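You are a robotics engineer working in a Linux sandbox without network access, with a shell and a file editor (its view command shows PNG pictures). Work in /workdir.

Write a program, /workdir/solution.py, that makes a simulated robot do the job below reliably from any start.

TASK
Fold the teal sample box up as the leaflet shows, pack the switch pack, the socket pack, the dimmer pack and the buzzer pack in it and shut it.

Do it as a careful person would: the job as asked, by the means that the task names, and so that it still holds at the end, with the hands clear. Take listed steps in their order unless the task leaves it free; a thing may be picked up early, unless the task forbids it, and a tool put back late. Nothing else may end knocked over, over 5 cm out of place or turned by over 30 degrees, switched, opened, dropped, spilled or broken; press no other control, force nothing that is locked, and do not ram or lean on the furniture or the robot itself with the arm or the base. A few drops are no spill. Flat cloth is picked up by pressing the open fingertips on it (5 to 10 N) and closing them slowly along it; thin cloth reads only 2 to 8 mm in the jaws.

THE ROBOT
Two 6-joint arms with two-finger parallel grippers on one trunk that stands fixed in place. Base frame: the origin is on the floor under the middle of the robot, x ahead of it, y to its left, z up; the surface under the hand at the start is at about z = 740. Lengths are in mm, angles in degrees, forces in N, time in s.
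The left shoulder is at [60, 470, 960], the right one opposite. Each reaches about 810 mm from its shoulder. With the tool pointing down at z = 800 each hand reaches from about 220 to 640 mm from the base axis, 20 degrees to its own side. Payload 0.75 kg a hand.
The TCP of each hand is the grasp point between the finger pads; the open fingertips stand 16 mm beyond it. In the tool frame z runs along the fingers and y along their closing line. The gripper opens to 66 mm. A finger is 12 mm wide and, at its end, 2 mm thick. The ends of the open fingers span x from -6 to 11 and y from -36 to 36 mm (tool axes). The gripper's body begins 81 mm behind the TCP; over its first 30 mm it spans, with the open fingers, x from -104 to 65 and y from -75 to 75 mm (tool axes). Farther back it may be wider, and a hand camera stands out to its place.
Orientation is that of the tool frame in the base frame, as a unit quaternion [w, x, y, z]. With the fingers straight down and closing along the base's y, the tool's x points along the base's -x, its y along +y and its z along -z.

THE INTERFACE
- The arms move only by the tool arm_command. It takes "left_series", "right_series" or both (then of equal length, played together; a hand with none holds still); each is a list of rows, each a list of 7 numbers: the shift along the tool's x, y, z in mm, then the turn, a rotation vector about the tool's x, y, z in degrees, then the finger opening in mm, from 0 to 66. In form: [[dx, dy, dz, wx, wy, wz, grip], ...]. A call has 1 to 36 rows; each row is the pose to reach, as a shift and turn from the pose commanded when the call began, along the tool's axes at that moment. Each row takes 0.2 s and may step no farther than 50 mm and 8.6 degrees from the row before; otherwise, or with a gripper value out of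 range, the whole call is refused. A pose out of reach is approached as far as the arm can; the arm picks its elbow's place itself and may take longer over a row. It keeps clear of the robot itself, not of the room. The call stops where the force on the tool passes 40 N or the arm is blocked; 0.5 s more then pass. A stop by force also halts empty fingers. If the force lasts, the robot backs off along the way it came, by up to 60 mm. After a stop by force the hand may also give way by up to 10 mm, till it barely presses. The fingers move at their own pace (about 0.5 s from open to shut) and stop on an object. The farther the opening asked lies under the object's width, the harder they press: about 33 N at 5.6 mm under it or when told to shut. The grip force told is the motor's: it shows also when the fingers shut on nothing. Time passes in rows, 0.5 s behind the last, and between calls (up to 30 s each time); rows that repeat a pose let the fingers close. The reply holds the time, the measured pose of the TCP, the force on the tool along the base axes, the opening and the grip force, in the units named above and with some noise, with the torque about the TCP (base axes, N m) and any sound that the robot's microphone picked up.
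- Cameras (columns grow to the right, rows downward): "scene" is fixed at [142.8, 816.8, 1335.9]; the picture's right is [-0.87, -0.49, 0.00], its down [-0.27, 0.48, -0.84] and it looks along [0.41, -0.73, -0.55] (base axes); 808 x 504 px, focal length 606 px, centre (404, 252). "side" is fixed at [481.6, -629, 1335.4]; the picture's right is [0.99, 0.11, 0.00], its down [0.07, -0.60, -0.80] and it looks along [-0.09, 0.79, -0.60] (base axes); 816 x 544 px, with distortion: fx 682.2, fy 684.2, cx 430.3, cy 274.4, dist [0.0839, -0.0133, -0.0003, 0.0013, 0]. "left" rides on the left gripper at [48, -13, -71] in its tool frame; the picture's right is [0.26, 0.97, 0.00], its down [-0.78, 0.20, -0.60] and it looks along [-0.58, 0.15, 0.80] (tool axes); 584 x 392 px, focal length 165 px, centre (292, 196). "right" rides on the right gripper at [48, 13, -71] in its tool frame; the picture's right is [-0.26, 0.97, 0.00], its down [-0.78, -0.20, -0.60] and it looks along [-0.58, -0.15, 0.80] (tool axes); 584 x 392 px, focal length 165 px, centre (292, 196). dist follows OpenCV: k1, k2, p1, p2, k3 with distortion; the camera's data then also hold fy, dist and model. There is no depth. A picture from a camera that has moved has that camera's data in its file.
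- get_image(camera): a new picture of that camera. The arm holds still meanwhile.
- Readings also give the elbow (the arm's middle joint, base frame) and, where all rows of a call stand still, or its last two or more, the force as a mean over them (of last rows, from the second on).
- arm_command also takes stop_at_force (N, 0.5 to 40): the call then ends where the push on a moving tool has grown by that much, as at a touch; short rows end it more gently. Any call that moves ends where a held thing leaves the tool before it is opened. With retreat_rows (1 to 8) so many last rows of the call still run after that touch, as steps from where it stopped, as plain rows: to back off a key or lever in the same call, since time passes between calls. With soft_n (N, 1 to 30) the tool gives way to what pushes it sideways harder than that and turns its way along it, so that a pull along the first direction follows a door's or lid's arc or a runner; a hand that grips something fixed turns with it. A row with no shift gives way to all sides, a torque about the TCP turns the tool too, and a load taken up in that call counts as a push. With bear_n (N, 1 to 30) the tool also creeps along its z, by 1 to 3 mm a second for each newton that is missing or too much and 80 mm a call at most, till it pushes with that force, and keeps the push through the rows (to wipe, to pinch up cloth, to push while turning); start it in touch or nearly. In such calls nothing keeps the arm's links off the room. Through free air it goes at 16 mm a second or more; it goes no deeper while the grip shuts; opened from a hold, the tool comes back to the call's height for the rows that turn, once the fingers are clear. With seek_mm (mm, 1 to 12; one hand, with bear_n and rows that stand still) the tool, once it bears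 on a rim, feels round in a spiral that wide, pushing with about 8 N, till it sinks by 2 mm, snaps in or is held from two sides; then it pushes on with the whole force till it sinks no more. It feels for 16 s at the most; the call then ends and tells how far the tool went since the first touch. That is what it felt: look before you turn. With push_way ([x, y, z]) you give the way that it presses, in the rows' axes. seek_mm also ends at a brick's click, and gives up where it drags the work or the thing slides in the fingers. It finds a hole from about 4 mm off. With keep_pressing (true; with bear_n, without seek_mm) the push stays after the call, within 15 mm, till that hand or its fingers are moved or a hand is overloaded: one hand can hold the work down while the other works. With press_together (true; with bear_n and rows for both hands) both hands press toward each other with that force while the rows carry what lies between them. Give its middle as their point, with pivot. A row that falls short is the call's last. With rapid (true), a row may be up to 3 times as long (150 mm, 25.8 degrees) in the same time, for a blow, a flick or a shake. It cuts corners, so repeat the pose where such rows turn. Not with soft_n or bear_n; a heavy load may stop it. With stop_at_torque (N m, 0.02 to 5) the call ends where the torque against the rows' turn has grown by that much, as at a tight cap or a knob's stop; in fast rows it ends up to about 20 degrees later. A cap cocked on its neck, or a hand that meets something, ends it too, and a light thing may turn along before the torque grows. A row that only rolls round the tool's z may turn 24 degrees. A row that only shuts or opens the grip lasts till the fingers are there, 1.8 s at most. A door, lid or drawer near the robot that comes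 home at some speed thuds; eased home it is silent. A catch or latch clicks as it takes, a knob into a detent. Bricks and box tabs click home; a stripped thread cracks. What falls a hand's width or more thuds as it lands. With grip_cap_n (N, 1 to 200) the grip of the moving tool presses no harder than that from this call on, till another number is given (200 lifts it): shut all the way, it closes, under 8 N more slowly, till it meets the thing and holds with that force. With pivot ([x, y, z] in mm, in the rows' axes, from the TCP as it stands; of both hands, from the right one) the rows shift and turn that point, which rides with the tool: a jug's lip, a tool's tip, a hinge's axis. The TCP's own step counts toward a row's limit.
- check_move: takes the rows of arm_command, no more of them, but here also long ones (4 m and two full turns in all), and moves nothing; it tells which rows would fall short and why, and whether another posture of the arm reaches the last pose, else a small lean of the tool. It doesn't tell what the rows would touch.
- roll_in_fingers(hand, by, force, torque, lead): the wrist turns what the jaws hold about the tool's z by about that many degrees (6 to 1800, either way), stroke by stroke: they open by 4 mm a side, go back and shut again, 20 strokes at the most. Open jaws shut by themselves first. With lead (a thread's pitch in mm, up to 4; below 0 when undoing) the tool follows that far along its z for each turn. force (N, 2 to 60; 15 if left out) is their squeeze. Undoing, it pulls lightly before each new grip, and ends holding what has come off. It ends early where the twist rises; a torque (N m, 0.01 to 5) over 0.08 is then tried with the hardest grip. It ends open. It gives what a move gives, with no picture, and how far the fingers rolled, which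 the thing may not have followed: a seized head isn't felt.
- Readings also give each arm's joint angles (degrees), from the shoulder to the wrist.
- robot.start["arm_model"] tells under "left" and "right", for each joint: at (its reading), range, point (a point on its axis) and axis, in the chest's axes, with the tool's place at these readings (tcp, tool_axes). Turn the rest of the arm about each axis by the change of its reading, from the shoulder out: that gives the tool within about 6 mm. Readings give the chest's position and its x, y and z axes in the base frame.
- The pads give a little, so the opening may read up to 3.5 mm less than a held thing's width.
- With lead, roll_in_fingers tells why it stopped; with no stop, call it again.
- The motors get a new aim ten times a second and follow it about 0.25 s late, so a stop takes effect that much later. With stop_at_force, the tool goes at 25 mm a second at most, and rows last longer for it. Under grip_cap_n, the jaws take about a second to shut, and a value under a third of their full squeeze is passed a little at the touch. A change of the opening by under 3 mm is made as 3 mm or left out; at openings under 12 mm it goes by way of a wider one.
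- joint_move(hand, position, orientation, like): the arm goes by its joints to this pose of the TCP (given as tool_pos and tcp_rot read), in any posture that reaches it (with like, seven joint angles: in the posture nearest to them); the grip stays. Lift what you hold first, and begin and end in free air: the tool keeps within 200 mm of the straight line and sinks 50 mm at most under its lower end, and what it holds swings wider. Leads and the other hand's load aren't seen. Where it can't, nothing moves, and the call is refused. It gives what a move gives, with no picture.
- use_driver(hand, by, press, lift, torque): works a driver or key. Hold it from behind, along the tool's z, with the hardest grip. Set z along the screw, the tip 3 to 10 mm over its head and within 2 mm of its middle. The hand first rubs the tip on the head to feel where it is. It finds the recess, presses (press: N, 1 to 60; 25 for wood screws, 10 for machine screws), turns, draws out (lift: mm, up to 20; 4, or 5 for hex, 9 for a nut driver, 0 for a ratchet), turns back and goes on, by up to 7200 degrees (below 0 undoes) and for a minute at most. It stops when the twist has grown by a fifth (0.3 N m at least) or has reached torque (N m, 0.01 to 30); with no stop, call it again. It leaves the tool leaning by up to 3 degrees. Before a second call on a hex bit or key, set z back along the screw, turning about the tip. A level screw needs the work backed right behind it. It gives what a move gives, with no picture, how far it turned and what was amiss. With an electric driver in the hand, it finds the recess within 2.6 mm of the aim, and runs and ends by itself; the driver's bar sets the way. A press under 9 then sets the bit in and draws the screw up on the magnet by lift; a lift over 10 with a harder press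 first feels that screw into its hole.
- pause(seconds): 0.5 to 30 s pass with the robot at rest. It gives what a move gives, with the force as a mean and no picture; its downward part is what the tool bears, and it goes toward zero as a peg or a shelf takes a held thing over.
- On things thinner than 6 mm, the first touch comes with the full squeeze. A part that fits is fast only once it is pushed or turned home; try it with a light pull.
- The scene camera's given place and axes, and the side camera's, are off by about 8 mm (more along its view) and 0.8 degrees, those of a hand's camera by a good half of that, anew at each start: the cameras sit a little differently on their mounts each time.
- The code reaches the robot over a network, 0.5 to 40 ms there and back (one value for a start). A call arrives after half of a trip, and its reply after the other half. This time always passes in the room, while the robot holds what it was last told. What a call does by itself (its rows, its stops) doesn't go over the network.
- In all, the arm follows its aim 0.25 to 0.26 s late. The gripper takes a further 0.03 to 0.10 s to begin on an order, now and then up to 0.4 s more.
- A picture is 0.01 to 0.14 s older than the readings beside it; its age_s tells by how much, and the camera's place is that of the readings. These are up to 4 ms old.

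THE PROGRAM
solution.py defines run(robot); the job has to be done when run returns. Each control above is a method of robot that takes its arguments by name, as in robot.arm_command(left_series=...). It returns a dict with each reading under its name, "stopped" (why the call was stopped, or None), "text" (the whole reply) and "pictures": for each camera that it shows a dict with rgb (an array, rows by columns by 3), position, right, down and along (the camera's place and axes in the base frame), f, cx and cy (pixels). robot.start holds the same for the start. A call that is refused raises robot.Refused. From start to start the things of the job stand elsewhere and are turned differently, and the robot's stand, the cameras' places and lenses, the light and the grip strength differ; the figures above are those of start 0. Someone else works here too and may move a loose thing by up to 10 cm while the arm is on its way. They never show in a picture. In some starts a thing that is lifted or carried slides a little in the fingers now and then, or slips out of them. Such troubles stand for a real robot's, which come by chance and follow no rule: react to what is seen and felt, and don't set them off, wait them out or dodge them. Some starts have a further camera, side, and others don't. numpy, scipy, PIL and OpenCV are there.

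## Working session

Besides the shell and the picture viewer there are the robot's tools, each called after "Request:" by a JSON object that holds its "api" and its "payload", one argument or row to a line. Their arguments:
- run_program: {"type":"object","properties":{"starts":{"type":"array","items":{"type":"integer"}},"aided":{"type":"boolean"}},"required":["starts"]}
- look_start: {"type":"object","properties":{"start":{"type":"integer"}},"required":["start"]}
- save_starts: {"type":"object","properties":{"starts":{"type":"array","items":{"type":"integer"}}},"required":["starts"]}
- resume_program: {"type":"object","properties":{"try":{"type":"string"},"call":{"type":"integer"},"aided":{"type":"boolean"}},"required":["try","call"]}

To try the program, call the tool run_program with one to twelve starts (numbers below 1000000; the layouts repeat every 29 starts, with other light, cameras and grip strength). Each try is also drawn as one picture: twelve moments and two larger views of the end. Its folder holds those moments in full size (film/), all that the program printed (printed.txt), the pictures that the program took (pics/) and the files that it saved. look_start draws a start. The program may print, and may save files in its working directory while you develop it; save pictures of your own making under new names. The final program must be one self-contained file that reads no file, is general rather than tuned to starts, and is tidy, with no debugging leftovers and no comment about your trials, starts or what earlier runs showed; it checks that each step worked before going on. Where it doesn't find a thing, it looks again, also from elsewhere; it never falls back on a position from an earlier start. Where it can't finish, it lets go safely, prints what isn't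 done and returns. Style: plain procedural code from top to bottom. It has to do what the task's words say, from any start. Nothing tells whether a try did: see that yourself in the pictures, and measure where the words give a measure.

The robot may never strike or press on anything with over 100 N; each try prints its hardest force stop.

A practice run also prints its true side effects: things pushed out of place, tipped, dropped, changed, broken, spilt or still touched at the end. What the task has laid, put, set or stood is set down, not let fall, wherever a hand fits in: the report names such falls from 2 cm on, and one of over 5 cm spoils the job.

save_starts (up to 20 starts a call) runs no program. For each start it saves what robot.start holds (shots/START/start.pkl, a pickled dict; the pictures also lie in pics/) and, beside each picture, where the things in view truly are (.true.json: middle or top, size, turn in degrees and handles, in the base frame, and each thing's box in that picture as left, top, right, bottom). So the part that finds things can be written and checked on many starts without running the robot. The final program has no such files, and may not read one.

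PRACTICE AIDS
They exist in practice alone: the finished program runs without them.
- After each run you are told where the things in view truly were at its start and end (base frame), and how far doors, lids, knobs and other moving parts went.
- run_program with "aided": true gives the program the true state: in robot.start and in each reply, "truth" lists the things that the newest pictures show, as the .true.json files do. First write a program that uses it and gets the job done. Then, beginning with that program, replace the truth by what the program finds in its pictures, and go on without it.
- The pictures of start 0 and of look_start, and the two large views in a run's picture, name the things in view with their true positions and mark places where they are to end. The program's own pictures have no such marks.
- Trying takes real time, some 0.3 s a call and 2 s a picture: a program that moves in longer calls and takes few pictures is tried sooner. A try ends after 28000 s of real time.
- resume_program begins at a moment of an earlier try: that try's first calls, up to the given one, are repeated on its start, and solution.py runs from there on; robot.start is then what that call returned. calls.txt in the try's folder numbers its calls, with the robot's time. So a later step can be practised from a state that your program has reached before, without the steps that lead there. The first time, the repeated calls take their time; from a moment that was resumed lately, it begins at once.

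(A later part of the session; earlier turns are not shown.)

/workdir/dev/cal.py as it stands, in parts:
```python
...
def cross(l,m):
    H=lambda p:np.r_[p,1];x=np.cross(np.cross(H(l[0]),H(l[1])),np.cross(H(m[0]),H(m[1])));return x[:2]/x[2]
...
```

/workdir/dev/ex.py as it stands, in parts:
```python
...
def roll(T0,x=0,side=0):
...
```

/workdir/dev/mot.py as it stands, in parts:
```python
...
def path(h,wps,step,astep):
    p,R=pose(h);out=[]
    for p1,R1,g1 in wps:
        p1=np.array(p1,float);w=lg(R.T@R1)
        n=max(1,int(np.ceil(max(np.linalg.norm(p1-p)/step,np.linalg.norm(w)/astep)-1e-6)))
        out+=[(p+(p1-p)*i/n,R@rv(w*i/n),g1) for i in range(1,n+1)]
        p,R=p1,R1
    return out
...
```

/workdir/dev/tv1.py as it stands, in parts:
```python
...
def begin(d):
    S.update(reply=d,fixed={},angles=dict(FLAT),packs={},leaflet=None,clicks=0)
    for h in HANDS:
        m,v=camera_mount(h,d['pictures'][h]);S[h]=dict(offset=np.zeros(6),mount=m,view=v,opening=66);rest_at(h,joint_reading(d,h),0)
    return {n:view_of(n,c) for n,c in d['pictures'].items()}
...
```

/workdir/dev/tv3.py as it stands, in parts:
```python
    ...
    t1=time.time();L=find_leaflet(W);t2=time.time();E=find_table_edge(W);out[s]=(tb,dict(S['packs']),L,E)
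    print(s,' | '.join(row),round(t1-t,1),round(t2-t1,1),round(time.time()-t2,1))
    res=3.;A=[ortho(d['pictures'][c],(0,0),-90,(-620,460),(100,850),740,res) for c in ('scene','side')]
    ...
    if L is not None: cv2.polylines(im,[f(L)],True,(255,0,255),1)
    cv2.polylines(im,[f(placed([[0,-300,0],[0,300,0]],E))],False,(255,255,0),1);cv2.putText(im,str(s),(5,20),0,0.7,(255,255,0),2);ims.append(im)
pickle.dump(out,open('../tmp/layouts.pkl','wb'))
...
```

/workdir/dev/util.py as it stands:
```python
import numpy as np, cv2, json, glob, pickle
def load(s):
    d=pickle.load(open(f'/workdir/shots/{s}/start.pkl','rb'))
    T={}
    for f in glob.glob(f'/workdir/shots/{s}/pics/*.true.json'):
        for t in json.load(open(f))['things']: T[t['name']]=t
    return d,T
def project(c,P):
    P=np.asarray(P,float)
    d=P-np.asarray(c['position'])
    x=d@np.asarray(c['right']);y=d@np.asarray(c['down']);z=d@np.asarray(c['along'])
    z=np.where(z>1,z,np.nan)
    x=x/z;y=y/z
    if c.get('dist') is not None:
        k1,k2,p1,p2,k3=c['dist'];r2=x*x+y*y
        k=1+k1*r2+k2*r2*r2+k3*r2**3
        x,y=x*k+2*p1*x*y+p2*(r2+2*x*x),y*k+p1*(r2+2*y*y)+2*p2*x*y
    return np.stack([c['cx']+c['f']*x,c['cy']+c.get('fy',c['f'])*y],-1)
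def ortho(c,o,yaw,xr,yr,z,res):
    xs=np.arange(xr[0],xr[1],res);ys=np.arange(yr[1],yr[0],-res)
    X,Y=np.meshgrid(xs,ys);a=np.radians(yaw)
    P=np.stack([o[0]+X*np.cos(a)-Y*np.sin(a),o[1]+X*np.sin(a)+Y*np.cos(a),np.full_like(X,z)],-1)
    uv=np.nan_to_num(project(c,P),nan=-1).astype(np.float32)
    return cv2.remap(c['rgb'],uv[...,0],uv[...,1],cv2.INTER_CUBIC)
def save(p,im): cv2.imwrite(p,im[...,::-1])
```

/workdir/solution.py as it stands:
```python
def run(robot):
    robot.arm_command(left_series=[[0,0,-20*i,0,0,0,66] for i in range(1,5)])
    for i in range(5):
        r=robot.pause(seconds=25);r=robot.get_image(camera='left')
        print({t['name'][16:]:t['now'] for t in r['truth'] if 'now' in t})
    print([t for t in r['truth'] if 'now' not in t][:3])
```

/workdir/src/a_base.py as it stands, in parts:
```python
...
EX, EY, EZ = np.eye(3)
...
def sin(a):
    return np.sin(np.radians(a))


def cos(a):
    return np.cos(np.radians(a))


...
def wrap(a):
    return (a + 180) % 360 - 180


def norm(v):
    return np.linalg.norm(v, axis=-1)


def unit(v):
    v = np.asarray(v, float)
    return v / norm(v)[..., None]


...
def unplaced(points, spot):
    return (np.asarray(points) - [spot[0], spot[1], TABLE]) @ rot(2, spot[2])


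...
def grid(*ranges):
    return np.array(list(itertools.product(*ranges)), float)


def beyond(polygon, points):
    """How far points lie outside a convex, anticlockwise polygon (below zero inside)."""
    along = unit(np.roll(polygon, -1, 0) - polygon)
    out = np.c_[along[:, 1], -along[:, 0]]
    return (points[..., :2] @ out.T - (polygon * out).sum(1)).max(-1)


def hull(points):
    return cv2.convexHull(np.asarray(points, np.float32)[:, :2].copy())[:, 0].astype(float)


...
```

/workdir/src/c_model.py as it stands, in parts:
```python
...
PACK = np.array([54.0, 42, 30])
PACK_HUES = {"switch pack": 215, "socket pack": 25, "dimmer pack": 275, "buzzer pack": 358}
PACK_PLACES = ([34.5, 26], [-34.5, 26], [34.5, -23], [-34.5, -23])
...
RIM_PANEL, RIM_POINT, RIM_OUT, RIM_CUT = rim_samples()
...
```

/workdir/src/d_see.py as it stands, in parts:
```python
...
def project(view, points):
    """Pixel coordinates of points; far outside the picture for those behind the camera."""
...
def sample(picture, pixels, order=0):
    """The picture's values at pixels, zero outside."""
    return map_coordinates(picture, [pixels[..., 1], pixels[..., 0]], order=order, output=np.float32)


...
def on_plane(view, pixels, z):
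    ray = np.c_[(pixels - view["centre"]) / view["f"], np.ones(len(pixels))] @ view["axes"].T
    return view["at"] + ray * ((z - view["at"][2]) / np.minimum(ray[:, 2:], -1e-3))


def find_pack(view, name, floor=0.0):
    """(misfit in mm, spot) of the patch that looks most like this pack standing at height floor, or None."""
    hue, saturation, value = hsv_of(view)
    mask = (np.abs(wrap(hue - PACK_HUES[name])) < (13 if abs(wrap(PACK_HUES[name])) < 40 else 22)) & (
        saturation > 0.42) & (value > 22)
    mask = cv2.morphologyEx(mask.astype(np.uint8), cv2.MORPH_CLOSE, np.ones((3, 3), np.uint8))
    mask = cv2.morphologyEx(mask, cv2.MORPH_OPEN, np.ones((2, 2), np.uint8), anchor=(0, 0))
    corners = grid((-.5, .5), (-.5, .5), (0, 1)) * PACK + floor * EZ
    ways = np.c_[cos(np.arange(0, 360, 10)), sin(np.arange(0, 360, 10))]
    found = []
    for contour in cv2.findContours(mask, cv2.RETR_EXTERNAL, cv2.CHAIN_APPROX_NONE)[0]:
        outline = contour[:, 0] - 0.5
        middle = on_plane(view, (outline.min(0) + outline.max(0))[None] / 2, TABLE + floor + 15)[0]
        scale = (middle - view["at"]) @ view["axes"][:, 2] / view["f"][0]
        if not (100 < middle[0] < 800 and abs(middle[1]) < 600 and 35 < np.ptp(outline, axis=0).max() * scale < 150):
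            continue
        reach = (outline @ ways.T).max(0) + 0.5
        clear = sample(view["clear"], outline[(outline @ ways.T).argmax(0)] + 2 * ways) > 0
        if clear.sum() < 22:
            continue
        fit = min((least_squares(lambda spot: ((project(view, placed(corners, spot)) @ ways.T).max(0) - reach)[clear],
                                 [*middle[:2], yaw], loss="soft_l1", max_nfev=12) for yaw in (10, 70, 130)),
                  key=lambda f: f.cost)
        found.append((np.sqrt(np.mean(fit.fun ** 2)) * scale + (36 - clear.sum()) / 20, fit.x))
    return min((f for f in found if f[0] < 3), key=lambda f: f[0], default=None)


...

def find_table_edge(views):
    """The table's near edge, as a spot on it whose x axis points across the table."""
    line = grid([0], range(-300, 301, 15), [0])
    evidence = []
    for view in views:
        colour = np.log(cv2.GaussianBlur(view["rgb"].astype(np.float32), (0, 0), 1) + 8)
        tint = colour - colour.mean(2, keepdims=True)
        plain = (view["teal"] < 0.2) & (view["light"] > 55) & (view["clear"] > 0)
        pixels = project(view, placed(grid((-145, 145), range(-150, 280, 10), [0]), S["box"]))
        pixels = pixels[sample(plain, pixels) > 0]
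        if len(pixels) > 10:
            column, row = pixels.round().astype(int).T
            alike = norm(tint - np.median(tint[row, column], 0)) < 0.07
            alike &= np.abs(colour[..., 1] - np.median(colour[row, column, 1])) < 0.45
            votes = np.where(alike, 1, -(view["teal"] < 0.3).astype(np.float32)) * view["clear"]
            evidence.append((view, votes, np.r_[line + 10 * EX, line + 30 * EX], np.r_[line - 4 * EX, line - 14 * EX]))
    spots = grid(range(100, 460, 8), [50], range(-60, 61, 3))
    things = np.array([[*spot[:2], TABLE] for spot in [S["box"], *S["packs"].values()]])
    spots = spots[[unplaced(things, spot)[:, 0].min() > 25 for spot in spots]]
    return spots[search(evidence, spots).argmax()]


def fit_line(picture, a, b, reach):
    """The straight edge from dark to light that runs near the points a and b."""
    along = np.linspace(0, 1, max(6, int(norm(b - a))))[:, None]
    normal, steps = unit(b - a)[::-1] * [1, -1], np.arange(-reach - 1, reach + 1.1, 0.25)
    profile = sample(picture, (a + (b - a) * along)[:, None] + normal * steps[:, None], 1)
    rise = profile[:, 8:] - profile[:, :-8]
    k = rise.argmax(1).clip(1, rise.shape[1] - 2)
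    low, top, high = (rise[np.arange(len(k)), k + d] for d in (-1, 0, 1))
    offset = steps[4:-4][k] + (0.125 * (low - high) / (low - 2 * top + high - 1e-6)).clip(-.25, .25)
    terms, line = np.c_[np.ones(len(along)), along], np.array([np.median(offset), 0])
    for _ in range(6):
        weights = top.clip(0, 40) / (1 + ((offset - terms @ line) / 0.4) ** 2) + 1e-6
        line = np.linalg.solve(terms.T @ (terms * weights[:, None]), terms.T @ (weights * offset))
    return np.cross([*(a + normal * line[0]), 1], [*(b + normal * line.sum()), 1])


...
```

View /workdir/tmp/a.png

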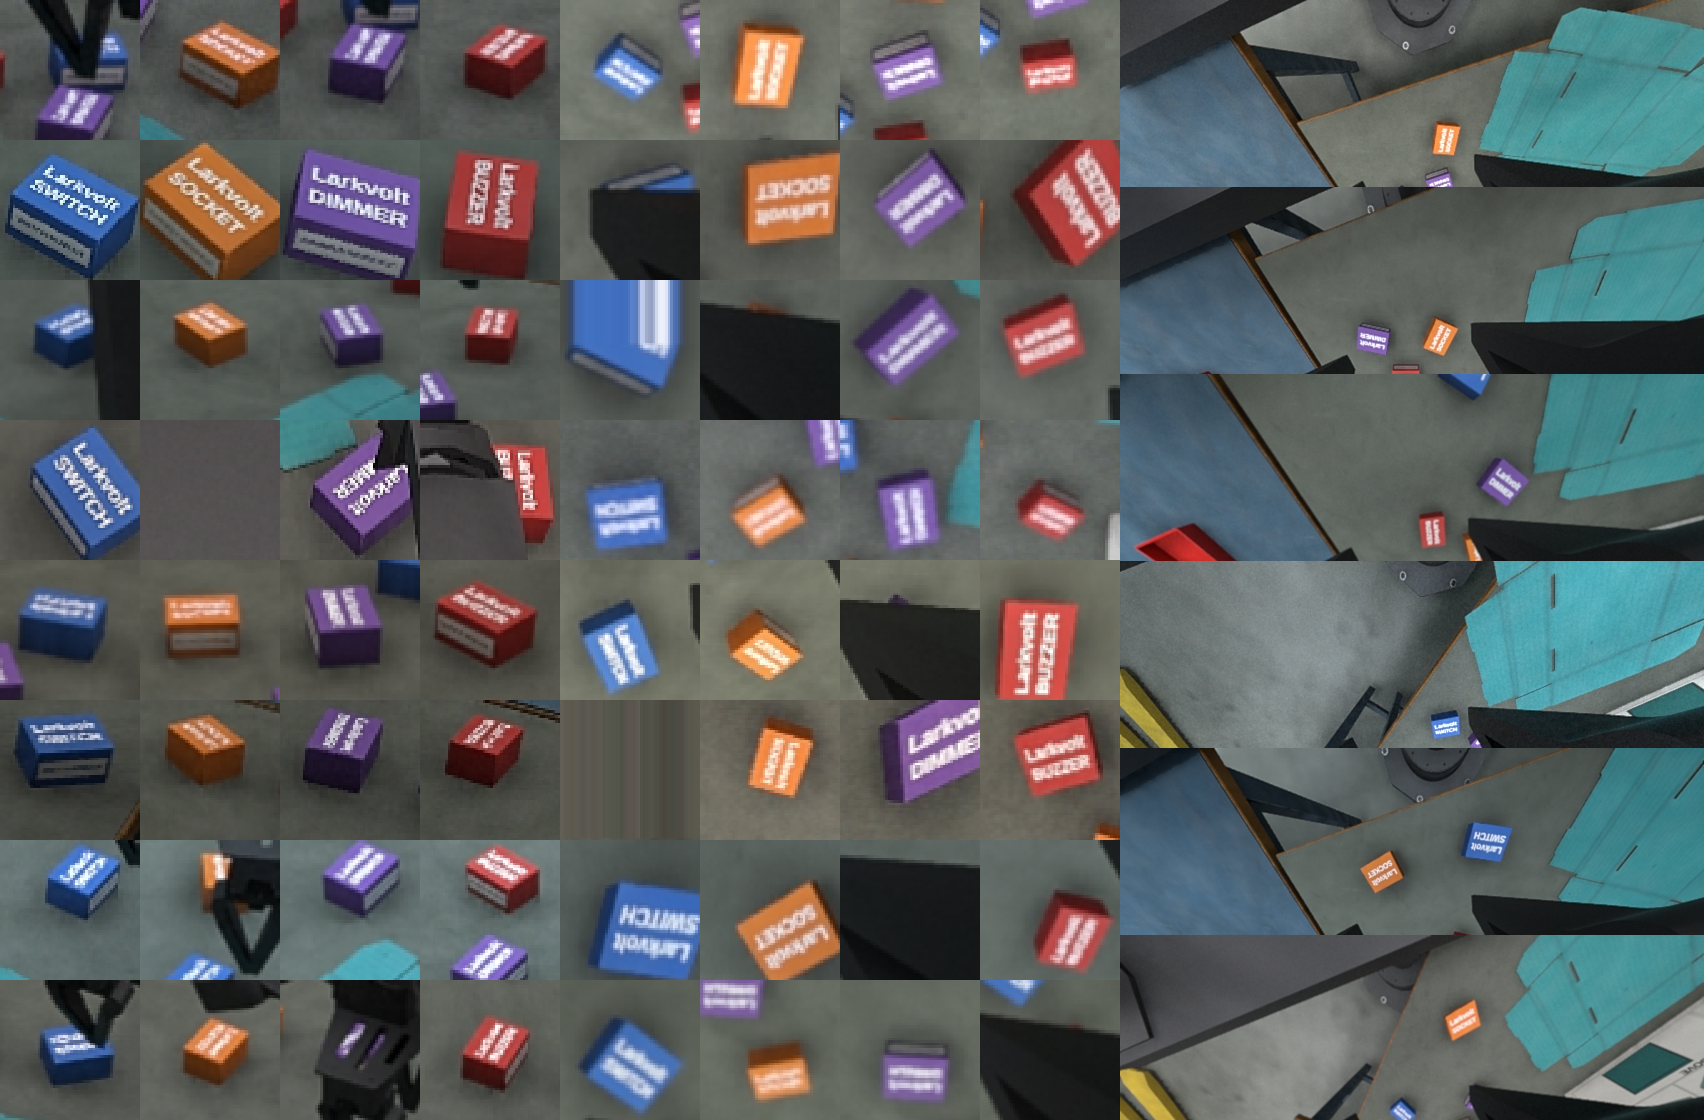

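```bash
cd /workdir/dev; python3 - <<'E'
s=open('../src/c_model.py').read()
s=s.replace('''PACK_HUES = {"switch pack": 215, "socket pack": 25, "dimmer pack": 275, "buzzer pack": 358}''','''PACK_COLOURS = {  # hue, the spread of the hue, least saturation
    "switch pack": (220, 17, .3), "socket pack": (25, 12, .3), "dimmer pack": (268, 26, .2), "buzzer pack": (0, 12, .3)}''')
open('../src/c_model.py','w').write(s)
s=open('../src/d_see.py').read()
a=s.index('    mask = (np.abs(wrap(hue');b=s.index('    corners = grid((-.5')
s=s[:a]+'''    own, spread, least = PACK_COLOURS[name]
    mask = (np.abs(wrap(hue - own)) < spread) & (saturation > least) & (saturation * value > 14)
    mask = cv2.morphologyEx(mask.astype(np.uint8), cv2.MORPH_CLOSE, np.ones((3, 3), np.uint8))
'''+s[b:]
s=s.replace("outline = contour[:, 0] - 0.5","outline = contour[:, 0].astype(float)")
s=s.replace("reach = (outline @ ways.T).max(0) + 0.5","reach = (outline @ ways.T).max(0) + 0.2")
a=s.index('def find_table_edge');b=s.index('def fit_line')
s=s[:a]+'''def find_table_edge(views):
    """The table's near edge, which shows as a brown line: a spot on it whose x axis points across the table."""
    points = []
    for view in views:
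        red, green, blue = cv2.split(cv2.GaussianBlur(view["rgb"].astype(np.float32), (0, 0), 0.6))
        warm = (red - (green + blue) / 2) / (red + 20)
        ridge = cv2.morphologyEx(warm, cv2.MORPH_TOPHAT, np.ones((7, 7), np.uint8))
        rows, columns = np.nonzero((ridge > 0.05) & (warm > 0.07) & (green > blue) & (view["clear"] > 0))
        points.append(on_plane(view, np.c_[columns, rows], TABLE))
    points = np.concatenate(points)
    points = points[(np.abs(points[:, :2] - [330, 50]) < [230, 420]).all(1)]
    points = points[beyond(hull(RIM_POINT), unplaced(points, S["box"])) > 8]
    for spot in S["packs"].values():
        points = points[norm(points[:, :2] - spot[:2]) > 60]
    things = np.array([[*spot[:2], TABLE] for spot in [S["box"], *S["packs"].values()]])
    best = (0, 0, 0)
    for yaw in range(-60, 61):
        x, y, _ = unplaced(points, (0, 0, yaw)).T
        cells = np.histogram2d(x, y, [np.arange(0, 501, 4), np.arange(-700, 701, 12)])[0] > 0
        length = (cells[1:] | cells[:-1]).sum(1) - 0.5 * np.roll((cells[1:] | cells[:-1]).sum(1), -5)
        length[4 * np.arange(1, 125) > unplaced(things, (0, 0, yaw))[:, 0].min() - 20] = 0
        best = max(best, (length.max(), 4 * length.argmax() + 4, yaw))
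    length, distance, yaw = best
    if length < 8:
        distance, yaw = things[:, 0].min() - 60, 0
    return np.array([distance * cos(yaw), distance * sin(yaw), yaw])


'''+s[b:]
open('../src/d_see.py','w').write(s)
E
sed -i 's/PACK_HUES/PACK_COLOURS/; s/\[\[0,-300,0\],\[0,300,0\]\]/[[0,-500,0],[0,600,0]]/' tv3.py; sed -i "s/round(t1-t,1),round(t2-t1,1),round(time.time()-t2,1))/E)/" tv3.py; python3 tv3.py
```

```text
0 si1/1 | sc4/2 ri1/0 le2/1 si1/0 | sc9/1 le5/4 si1/1 | sc3/3 ri2/5 si2/1 [292.   0.   0.]
1 sc0/1 si2/2 | sc1/1 le2/2 si1/0 | sc1/1 le1/7 si5/1 | sc0/0 le3/1 si2/1 [204.    3.6   1. ]
2 ri2/1 si2/3 | sc2/1 ri1/1 le1/2 si2/2 | sc3/0 ri3/1 si3/2 | si2/2 [209.   0.   0.]
3 sc1/0 ri3/1 le2/3 si1/1 | sc1/0 si1/0 | sc2/0 ri5/6 si0/0 | sc2/0 si0/0 [112.2 108.4  44. ]
4 si2/1 | sc1/1 | sc5/2 ri1/1 si1/0 | sc3/1 ri2/1 le2/2 [204.    3.6   1. ]
5 sc1/1 | sc3/0 le2/2 si3/3 | sc6/10 le2/1 | sc2/0 [200.   0.   0.]
6 sc2/0 le3/0 si1/0 | si0/1 | sc1/1 ri1/1 si1/0 | ri2/1 si1/1 [204.    3.6   1. ]
7 ri2/1 si2/0 | ri1/3 si3/1 | si3/2 | ri3/1 le3/3 si3/2 [244.   0.   0.]
8 ri1/2 le2/2 si2/0 | ri4/2 si2/0 | ri1/1 si2/1 | ri4/3 si2/0 [248.   -4.3  -1. ]
9 ri3/1 le1/1 si1/0 | sc2/2 ri3/1 si2/1 | ri4/1 si1/1 | sc5/1 ri4/1 si1/0 [248.   0.   0.]
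10 sc2/1 ri0/0 le1/2 si1/0 | sc3/1 ri3/0 si1/1 | sc3/5 ri1/0 le4/8 si2/1 | ri2/4 si1/1 [248.   -4.3  -1. ]
11 sc2/0 | sc2/0 | sc5/1 | sc2/2 le3/4 si0/0 [244.   0.   0.]
12 sc1/0 ri1/0 le2/2 si0/0 | sc1/2 ri3/0 le2/2 si2/4 | sc1/1 ri4/0 | sc1/1 [196.   0.   0.]
13 sc1/0 le3/2 | sc1/1 | sc1/0 | sc1/1 [149.6 144.5  44. ]
14 ri2/0 le3/1 si1/1 | sc4/1 ri3/2 si1/1 | si1/0 | si0/0 [300.    5.2   1. ]
15 ri0/0 si3/1 | ri0/0 le1/0 si3/3 | si4/1 | sc1/0 si2/1 [200.   0.   0.]
16 sc4/1 le4/3 si1/0 | sc3/1 si1/0 | sc6/0 si2/1 | sc4/0 si2/2 [248.    4.3   1. ]
17 ri1/1 le2/4 si1/0 | si2/0 | si2/2 | si1/1 [296.    5.2   1. ]
18 sc4/4 si1/2 | sc4/2 le2/1 si0/1 | sc6/0 si1/0 | sc4/2 si0/0 [240.   0.   0.]
19 sc1/0 ri1/0 si3/2 | sc0/1 ri1/1 le3/5 si3/1 | sc1/1 si5/6 | sc2/0 ri0/0 le3/1 si3/2 [240.   0.   0.]
20 sc3/2 si4/1 | sc4/2 le3/1 si3/2 | sc3/0 si3/1 | sc4/2 si4/2 [300.    5.2   1. ]
21 sc3/1 ri3/3 si3/1 | sc2/1 ri0/2 si3/0 | sc3/1 ri2/0 | sc2/1 ri4/4 si3/1 [207.9  -7.3  -2. ]
22 sc3/2 ri3/4 si2/0 | sc2/1 ri1/1 le2/2 si2/0 | sc5/3 ri1/2 le2/4 si2/0 | sc5/0 ri3/1 le3/3 si3/0 [248.   0.   0.]
23 sc2/1 le2/1 si2/0 | si1/1 | sc5/6 si2/1 | si1/1 [300.    5.2   1. ]
24 sc2/1 ri2/3 | ri4/0 | ri4/0 | sc1/1 ri4/1 [296.    5.2   1. ]
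25 sc1/2 si3/0 | sc1/2 le2/1 si2/1 | sc1/1 si1/0 | sc1/1 si1/0 [100.  103.6  46. ]
26 sc2/0 ri1/0 le1/1 si3/1 | sc4/0 ri7/12 | ri1/2 | sc3/1 ri3/0 [296.   0.   0.]
27 ri2/1 le3/1 | sc4/2 ri4/2 si2/1 | si2/1 | sc4/1 [248.   0.   0.]
28 sc2/1 ri2/0 si1/1 | sc2/0 ri1/0 si0/1 | sc2/0 le4/1 si1/1 | sc2/1 le3/0 si1/0 [110.3 110.3  45. ]
```

```bash
cd /workdir/dev
cat > /tmp/t.py <<'E'
import sys;sys.path.insert(0,'/workdir/dev')
from tv1 import *
import pickle
Ls=pickle.load(open('../tmp/layouts.pkl','rb'));best=[]
for s in range(29):
    d,T=load(s);V=begin(d);L=Ls[s][2];o=L[np.argsort(norm(L-Ls[s][0][:2]))[:2]];o=o[np.argsort(-o[:,1])] if abs(o[0,1]-o[1,1])>100 else o
    a,b=np.c_[o,[740,740]];n=np.cross(EZ,unit(b-a));up=n*sin(26)+EZ*cos(26)
    u,w=np.meshgrid(np.linspace(-.03,1.03,1200),np.linspace(310,-10,860));P=a+(b-a)*u[...,None]+up*w[...,None]
    for c in ('scene','side'):
        px=project(V[c],P);ok=(sample(V[c]['clear'],px)>0).mean();area=cv2.contourArea(px[[0,0,-1,-1],[0,-1,-1,0]].astype(np.float32))
        if ok>.9 and (V[c]['at']-a)@np.cross(b-a,up)>0: best.append((area,s,c,cv2.remap(V[c]['rgb'],*np.moveaxis(px.astype(np.float32),-1,0),cv2.INTER_CUBIC)))
x=max(best,key=lambda b:b[0]);print(x[:3]);cv2.imwrite('../tmp/a.png',x[3][...,::-1])
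for n in ('left front ear','back wall','lid flap'): print(T.get('teal sample box '+n))
E
python3 /tmp/t.py
```

```text
(66352.65074357766, 26, 'side')
{'name': 'teal sample box left front ear', 'centre': [229.0, 209.0, 741.0], 'handles': [[250.0, 196.0, 741.0]], 'moves': 'turns', 'axis': [-0.84, -0.55, 0.0], 'pivot': [213.0, 233.0, 741.0], 'now': -0.0, 'shut_open': [90.0, 0.0]}
{'name': 'teal sample box back wall', 'centre': [216.0, 427.0, 741.0], 'moves': 'turns', 'axis': [0.84, 0.55, 0.0], 'pivot': [230.0, 406.0, 741.0], 'now': -0.0, 'shut_open': [90.0, 0.0], 'box': [349, 0, 381, 42]}
None
```

View /workdir/tmp/a.png

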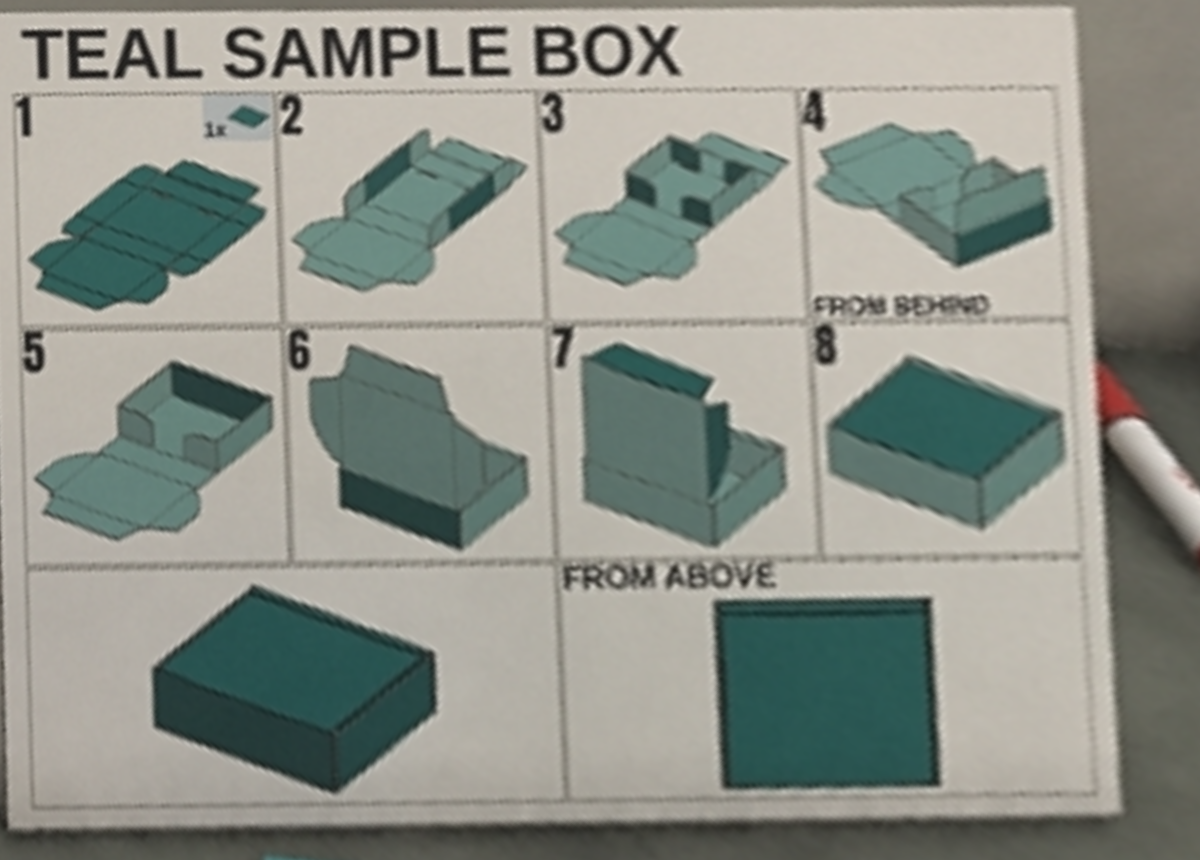

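```bash
cd /workdir; for r in 043 044 045 046; do echo "== $r"; sed -n '/^def run/,$p' runs/${r}_start16/solution.py | cut -c1-200; cut -c1-120 runs/${r}_start16/printed.txt | head -30; done
```

```text
== 043
def run(robot):
    restore(robot)
    try:
        h='left';sync();hold('right',[55,-66.5,51],-100,42,F=16,s=-1);sync()
        ear2(h,1,1,77);sync();ear2(h,-1,1,78)
        unhold('right');p,R=pose('right');go(right=[(p+[0,-130,30],R,0)]);sync();mark('ears2')
        jgo(h,*pitch(h,0,34,60));go(left=[pitch(h,0,34)],grip_cap_n=200);settle(h);go(left=[pitch(h,0)],hold=4);st('pinch')
        for a,b in ((0,20),(20,50),(50,80),(80,96)):
            go(left=[pitch(h,t,0,0,3) for t in range(a+2,b+1,4)]);st(f'p{b}')
        go(left=[pitch(h,t,0,0,1) for t in range(92,45,-4)]);st('back');mark('pitched')
        go(left=[pitch(h,t,0,0,0) for t in range(44,-1,-4)]);st('down')
        go(left=[pitch(h,0,34)]*3+[pitch(h,0,34,60)]);st('rel');sync();mark('bw')
    finally: dump()
hold: +[52 -70 53] -[52 -70 53] w0.0 | 377 146 1 z2 t0 RS=89
29.496612403291152 1
pinch: +[44 76 29] -[43 74 29] w1.8 | 378 147 1 z1 t0 LS=89
 max: +[69 24 29] -[72 24 29] w2.9 | 378 146 1 z3 t1 RB=158
rest: +[47 77 84] -[46 57 84] w19.8 | 380 149 -1 z2 t0 RS=91 RB=90
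18.291736248010835 1
pinch: +[-44 74 30] -[-43 73 30] w1.8 | 380 149 -1 z1 t0 
 max: +[-67 27 30] -[-70 26 30] w2.9 | 380 149 -1 z1 t0 LB=158
rest: +[-49 75 84] -[-49 55 83] w19.8 | 376 150 1 z2 t0 LB=91
MARK ears2 357
pinch: +[0 -61 16] -[0 -70 16] w8.3 | 376 151 0 z2 t0 IW=93
p20: +[1 -52 54] -[1 -60 56] w8.3 | 377 154 0 z24 t16 FW=90 BW=12 LID=4
p50: +[2 -5 109] -[2 -11 116] w8.6 | 377 178 1 z55 t47 BW=44
p80: +[1 59 132] -[1 57 141] w8.6 | 375 210 0 z69 t77 LB=90 RB=89 BW=77 LID=0
p96: +[1 91 133] -[1 92 141] w8.6 | 375 226 0 z71 t91 LB=94 RB=94 BW=91
back: +[-0 -8 104] -[-0 -14 110] w8.6 | 375 177 -0 z50 t45 LB=90 RB=89 BW=45
MARK pitched 369
down: +[-3 -58 16] -[-3 -66 16] w8.3 | 373 155 0 z3 t2 FW=90 BW=34
rel: +[-4 -47 61] -[-4 -82 61] w34.6 | 373 155 0 z1 t0 BW=33
MARK bw 371
== 044
def run(robot):
    restore(robot)
    try:
        h='left';sync();go(left=[hp([0,60,230],-EZ,[0,1,0],50)]);L=lambda b,phi,**k:lidtip(b,phi,s=-1,**k)
        p,R,g=L(20,0);jgo(h,p+[0,70,130],R,50);go(left=[(p+[0,70,0],R,50)])
        hold('right',[55,-66.5,51],-100,42,F=14,s=-1);sync()
        go(left=[L(b,0) for b in range(20,91,5)]);st('b90');mark('b90')
        for a,b in ((0,30),(30,45),(45,60),(60,70),(70,80),(80,86),(86,91)):
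            go(left=[L(90,phi,el=45+phi*.4) for phi in np.linspace(a,b,4)[1:]]);st(f'phi{b}')
            if b in (60,91): shot('scene')
        go(left=[L(90,90,el=81)],push={h:-14*EZ},hold=2);st('press')
        unhold('right');p,R=pose(h);go(left=[(p+60*EZ,R,50)]);st('off');go(left=[(p+120*EZ,R,50)],hold=15);st('wait');shot('left')
    finally: dump()
hold: +[54 -70 53] -[54 -70 53] w0.0 | 373 155 0 z1 t0 
b90: +[-25 73 151] -[25 73 151] w50.4 | 373 155 0 z2 t0 BW=86 LID=6
MARK b90 380
phi30: +[-24 23 142] -[27 23 142] w50.4 | 373 155 0 z3 t1 FW=90 BW=90 LID=28
phi45: +[-25 1 126] -[25 1 126] w50.4 | 373 155 0 z3 t1 LID=43
phi60: +[-26 -16 105] -[24 -16 105] w50.4 | 373 155 0 z2 t1 LID=59
phi70: +[-26 -24 90] -[24 -24 90] w50.4 | 373 155 0 z2 t1 FW=89 LID=68
phi80: +[-25 -29 86] -[27 -29 87] w51.8 | 373 155 0 z4 t2 FW=90 WT=91 IW=89 LID=71 FL=99
STOP stopped in row 2 (left hand): the force on the tool passed its limit at 40 N (the readings are from after the 
phi86: +[-25 -29 86] -[26 -31 87] w51.1 | 373 155 0 z4 t2 IW=87
STOP stopped in row 4 (left hand): the force on the tool passed its limit at 40 N (the readings are from after the 
phi91: +[-23 -35 87] -[28 -36 89] w51.1 | 374 152 2 z6 t4 WT=94 FL=100
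press: +[-29 -25 50] -[21 -25 49] w50.4 | 374 151 2 z1 t0 FW=89 WT=93 LID=93 FL=98
off: +[-22 -34 123] -[29 -34 124] w50.4 | 374 150 2 z1 t0 BW=83 LID=64
wait: +[-22 -32 182] -[29 -31 182] w50.4 | 374 150 2 z1 t0 LID=50
== 045
def run(robot):
    restore(robot)
    try:
        h='left';sync();c,d,s=[0,247,0],[0,1,0],1;jgo(h,*flap(c,d,s)(-21,75,0,66))
        cycle(h,c,d,s,42,0,178,'FL');sync();cycle(h,c,d,s,42,ang('FL'),135,'FL');sync()
        hold('right',[55,-66.5,51],-100,42,F=16,s=-1);sync()
        ear2(h,1,1,77);sync();ear2(h,-1,1,78)
        unhold('right');p,R=pose('right');go(right=[(p+[0,-130,30],R,0)]);sync()
        jgo(h,*pitch(h,0,34,60));go(left=[pitch(h,0,34)],grip_cap_n=200);settle(h);go(left=[pitch(h,0)],hold=4)
        go(left=[pitch(h,t,0,0,3) for t in range(2,96,4)]);st(f'p')
        go(left=[pitch(h,t,0,0,0) for t in range(92,-1,-4)]);st('down')
        go(left=[pitch(h,0,34)]*3+[pitch(h,0,34,60)]);st('rel');sync()
        go(left=[hp([0,60,230],-EZ,[0,1,0],50)])
        p,R,g=lidA(24,0,110);jgo(h,p+[0,70,130],R,60);go(left=[(p+[0,70,0],R,60)]);mark('bw')
        hold('right',[0,-66.5,51],-100,42,F=14,s=-1);sync()
        go(left=[lidA(b,0,110) for b in range(24,91,6)]);st('b90')
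        go(left=[lidA(90,phi,110-phi*.95) for phi in range(0,56,5)]);st('phi55');mark('p55')
        unhold('right',25);jgo('right',*sty(-105,85));sync()
        go(left=[lidB(37)]);settle(h);st('B37');shot('scene')
        go(right=[sty(-95,80)]);settle('right');go(right=[sty(-48,80)]);st('flap','right');shot('scene')
        go(left=[lidB(25)],right=[sty(-53,61)],step=6,astep=3);st('in','right')
        go(right=[sty(-100,75)]);st('out','right')
        go(left=[lidB(13)],hold=2);st('shut');mark('shut')
        p,R=pose(h);go(left=[(p+[0,5,0],R,66),(p+[0,10,70],R,66)]);st('off');go(left=[(p+120*EZ,R,50)],hold=25);st('wait');shot('left')
        robot.pause(seconds=20);S['r']=robot.pause(seconds=1);st('later')
    finally: dump()
FL close 62: +[-1 226 4] -[-1 288 1] w62.3 | 376 149 2 z2 t0 
FL up 65 53: +[-1 225 4] -[-1 265 39] w52.6 | 376 149 2 z2 t0 FL=65
FL rest: +[-0 225 41] -[0 291 41] w65.9 | 376 149 2 z2 t0 FL=29
FL close 60: +[0 221 4] -[0 282 3] w60.8 | 376 149 2 z2 t0 
FL up 135 18: +[-1 228 4] -[-1 238 13] w12.6 | 376 148 2 z2 t0 FL=133
FL rest: +[1 222 54] -[2 287 54] w65.9 | 376 148 2 z2 t0 FL=73
hold: +[53 -67 54] -[53 -67 54] w0.0 | 376 148 2 z2 t0 LS=89 RS=89
29.85744144457979 1
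pinch: +[43 76 29] -[42 74 29] w1.8 | 377 148 2 z2 t0 
 max: +[68 24 28] -[71 24 28] w2.9 | 377 148 1 z2 t0 RB=157
rest: +[46 79 87] -[46 60 87] w19.8 | 380 152 -1 z2 t0 RS=91 RB=90
19.213081197849505 1
pinch: +[-43 75 28] -[-43 73 28] w1.8 | 380 152 -1 z2 t0 
 max: +[-68 31 28] -[-71 30 28] w3.2 | 377 154 -1 z2 t0 LB=156
rest: +[-46 72 88] -[-46 52 88] w20.2 | 373 154 1 z4 t2 LS=91 LB=90 BW=-1
p: +[2 89 133] -[2 89 142] w8.3 | 371 227 1 z72 t92 IW=94 BW=90 LID=2
down: +[-2 -62 16] -[-2 -71 16] w8.3 | 369 154 1 z2 t0 LB=89 RB=88 WT=85 IW=95 BW=34 LID=0
rel: +[1 -47 73] -[1 -81 73] w34.2 | 369 154 1 z1 t0 
MARK bw 362
hold: +[-2 -67 55] -[-2 -67 55] w0.0 | 369 154 1 z2 t0 
b90: +[1 120 127] -[1 72 163] w60.1 | 369 154 2 z2 t0 BW=86 LID=6
phi55: +[-0 69 54] -[-1 21 91] w60.5 | 369 154 2 z2 t0 LB=90 RB=90 BW=90 LID=52
MARK p55 369
B37: +[-0 71 38] -[-0 23 74] w60.5 | 369 152 1 z1 t0 LID=65
flap: +[16 -51 80] -[-13 -50 80] w29.9 | 369 147 1 z1 t0 LID=60 FL=128
in: +[16 -55 59] -[-14 -55 59] w29.9 | 370 147 1 z1 t0 LID=74 FL=134
out: +[13 -97 74] -[-17 -97 74] w29.9 | 370 147 1 z1 t0 LID=76 FL=98
shut: +[0 72 38] -[0 14 51] w60.1 | 370 147 1 z1 t0 LID=92 FL=88
MARK shut 385
off: +[-1 84 104] -[-1 20 119] w65.9 | 369 139 2 z1 t0 LB=89 RB=89 BW=71 LID=57 FL=74
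== 046
def run(robot):
    restore(robot)
    try:
        h='left';sync()
        def pr_(t): print(t,{t['name'][16:]:t['now'] for t in S['r']['truth'] if 'now' in t and t['name'][16:] in ('lid','back wall','lid flap','front wall','left back ear','right back ear')},np.round
        d=lambda t:np.array([0,cd(t),sd(t)]);A=lambda z,a,g:hp([0,14,z],-d(90-a),d(-a),g,g,-1)
        pr_('0');go(left=[A(51.5,5,66)],hold=2);pr_('B off');shot('scene')
        for z in (53,54.5,56,58,61,65,70):
            go(left=[A(z,0,66)],hold=4);pr_(z)
        shot('scene');shot('right')
    finally: dump()
0 {'back wall': 90.5, 'lid': 92.5, 'right back ear': 90.0, 'front wall': 89.5, 'left back ear': 90.0, 'lid flap': 87.8} 
B off {'back wall': 90.5, 'lid': 92.5, 'right back ear': 90.0, 'front wall': 89.5, 'left back ear': 90.1, 'lid flap': 87
53 {'back wall': 90.4, 'lid': 92.4, 'front wall': 89.5, 'right back ear': 89.9, 'left back ear': 89.9, 'lid flap': 87.8}
54.5 {'lid': 92.1, 'back wall': 87.5, 'front wall': 89.5, 'right back ear': 89.5, 'lid flap': 87.5, 'left back ear': 89.
56 {'lid': 92.1, 'back wall': 87.5, 'front wall': 89.5, 'lid flap': 87.5, 'right back ear': 89.5, 'left back ear': 89.8}
58 {'lid': 92.1, 'back wall': 87.5, 'front wall': 89.5, 'lid flap': 87.5, 'right back ear': 89.5, 'left back ear': 89.8}
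61 {'lid': 92.1, 'back wall': 87.5, 'front wall': 89.5, 'lid flap': 87.5, 'right back ear': 89.5, 'left back ear': 89.8}
65 {'lid': 92.1, 'back wall': 87.5, 'front wall': 89.5, 'lid flap': 87.5, 'right back ear': 89.5, 'left back ear': 89.8}
70 {'lid': 92.1, 'back wall': 87.5, 'front wall': 89.5, 'lid flap': 87.5, 'right back ear': 89.5, 'left back ear': 89.8}
```

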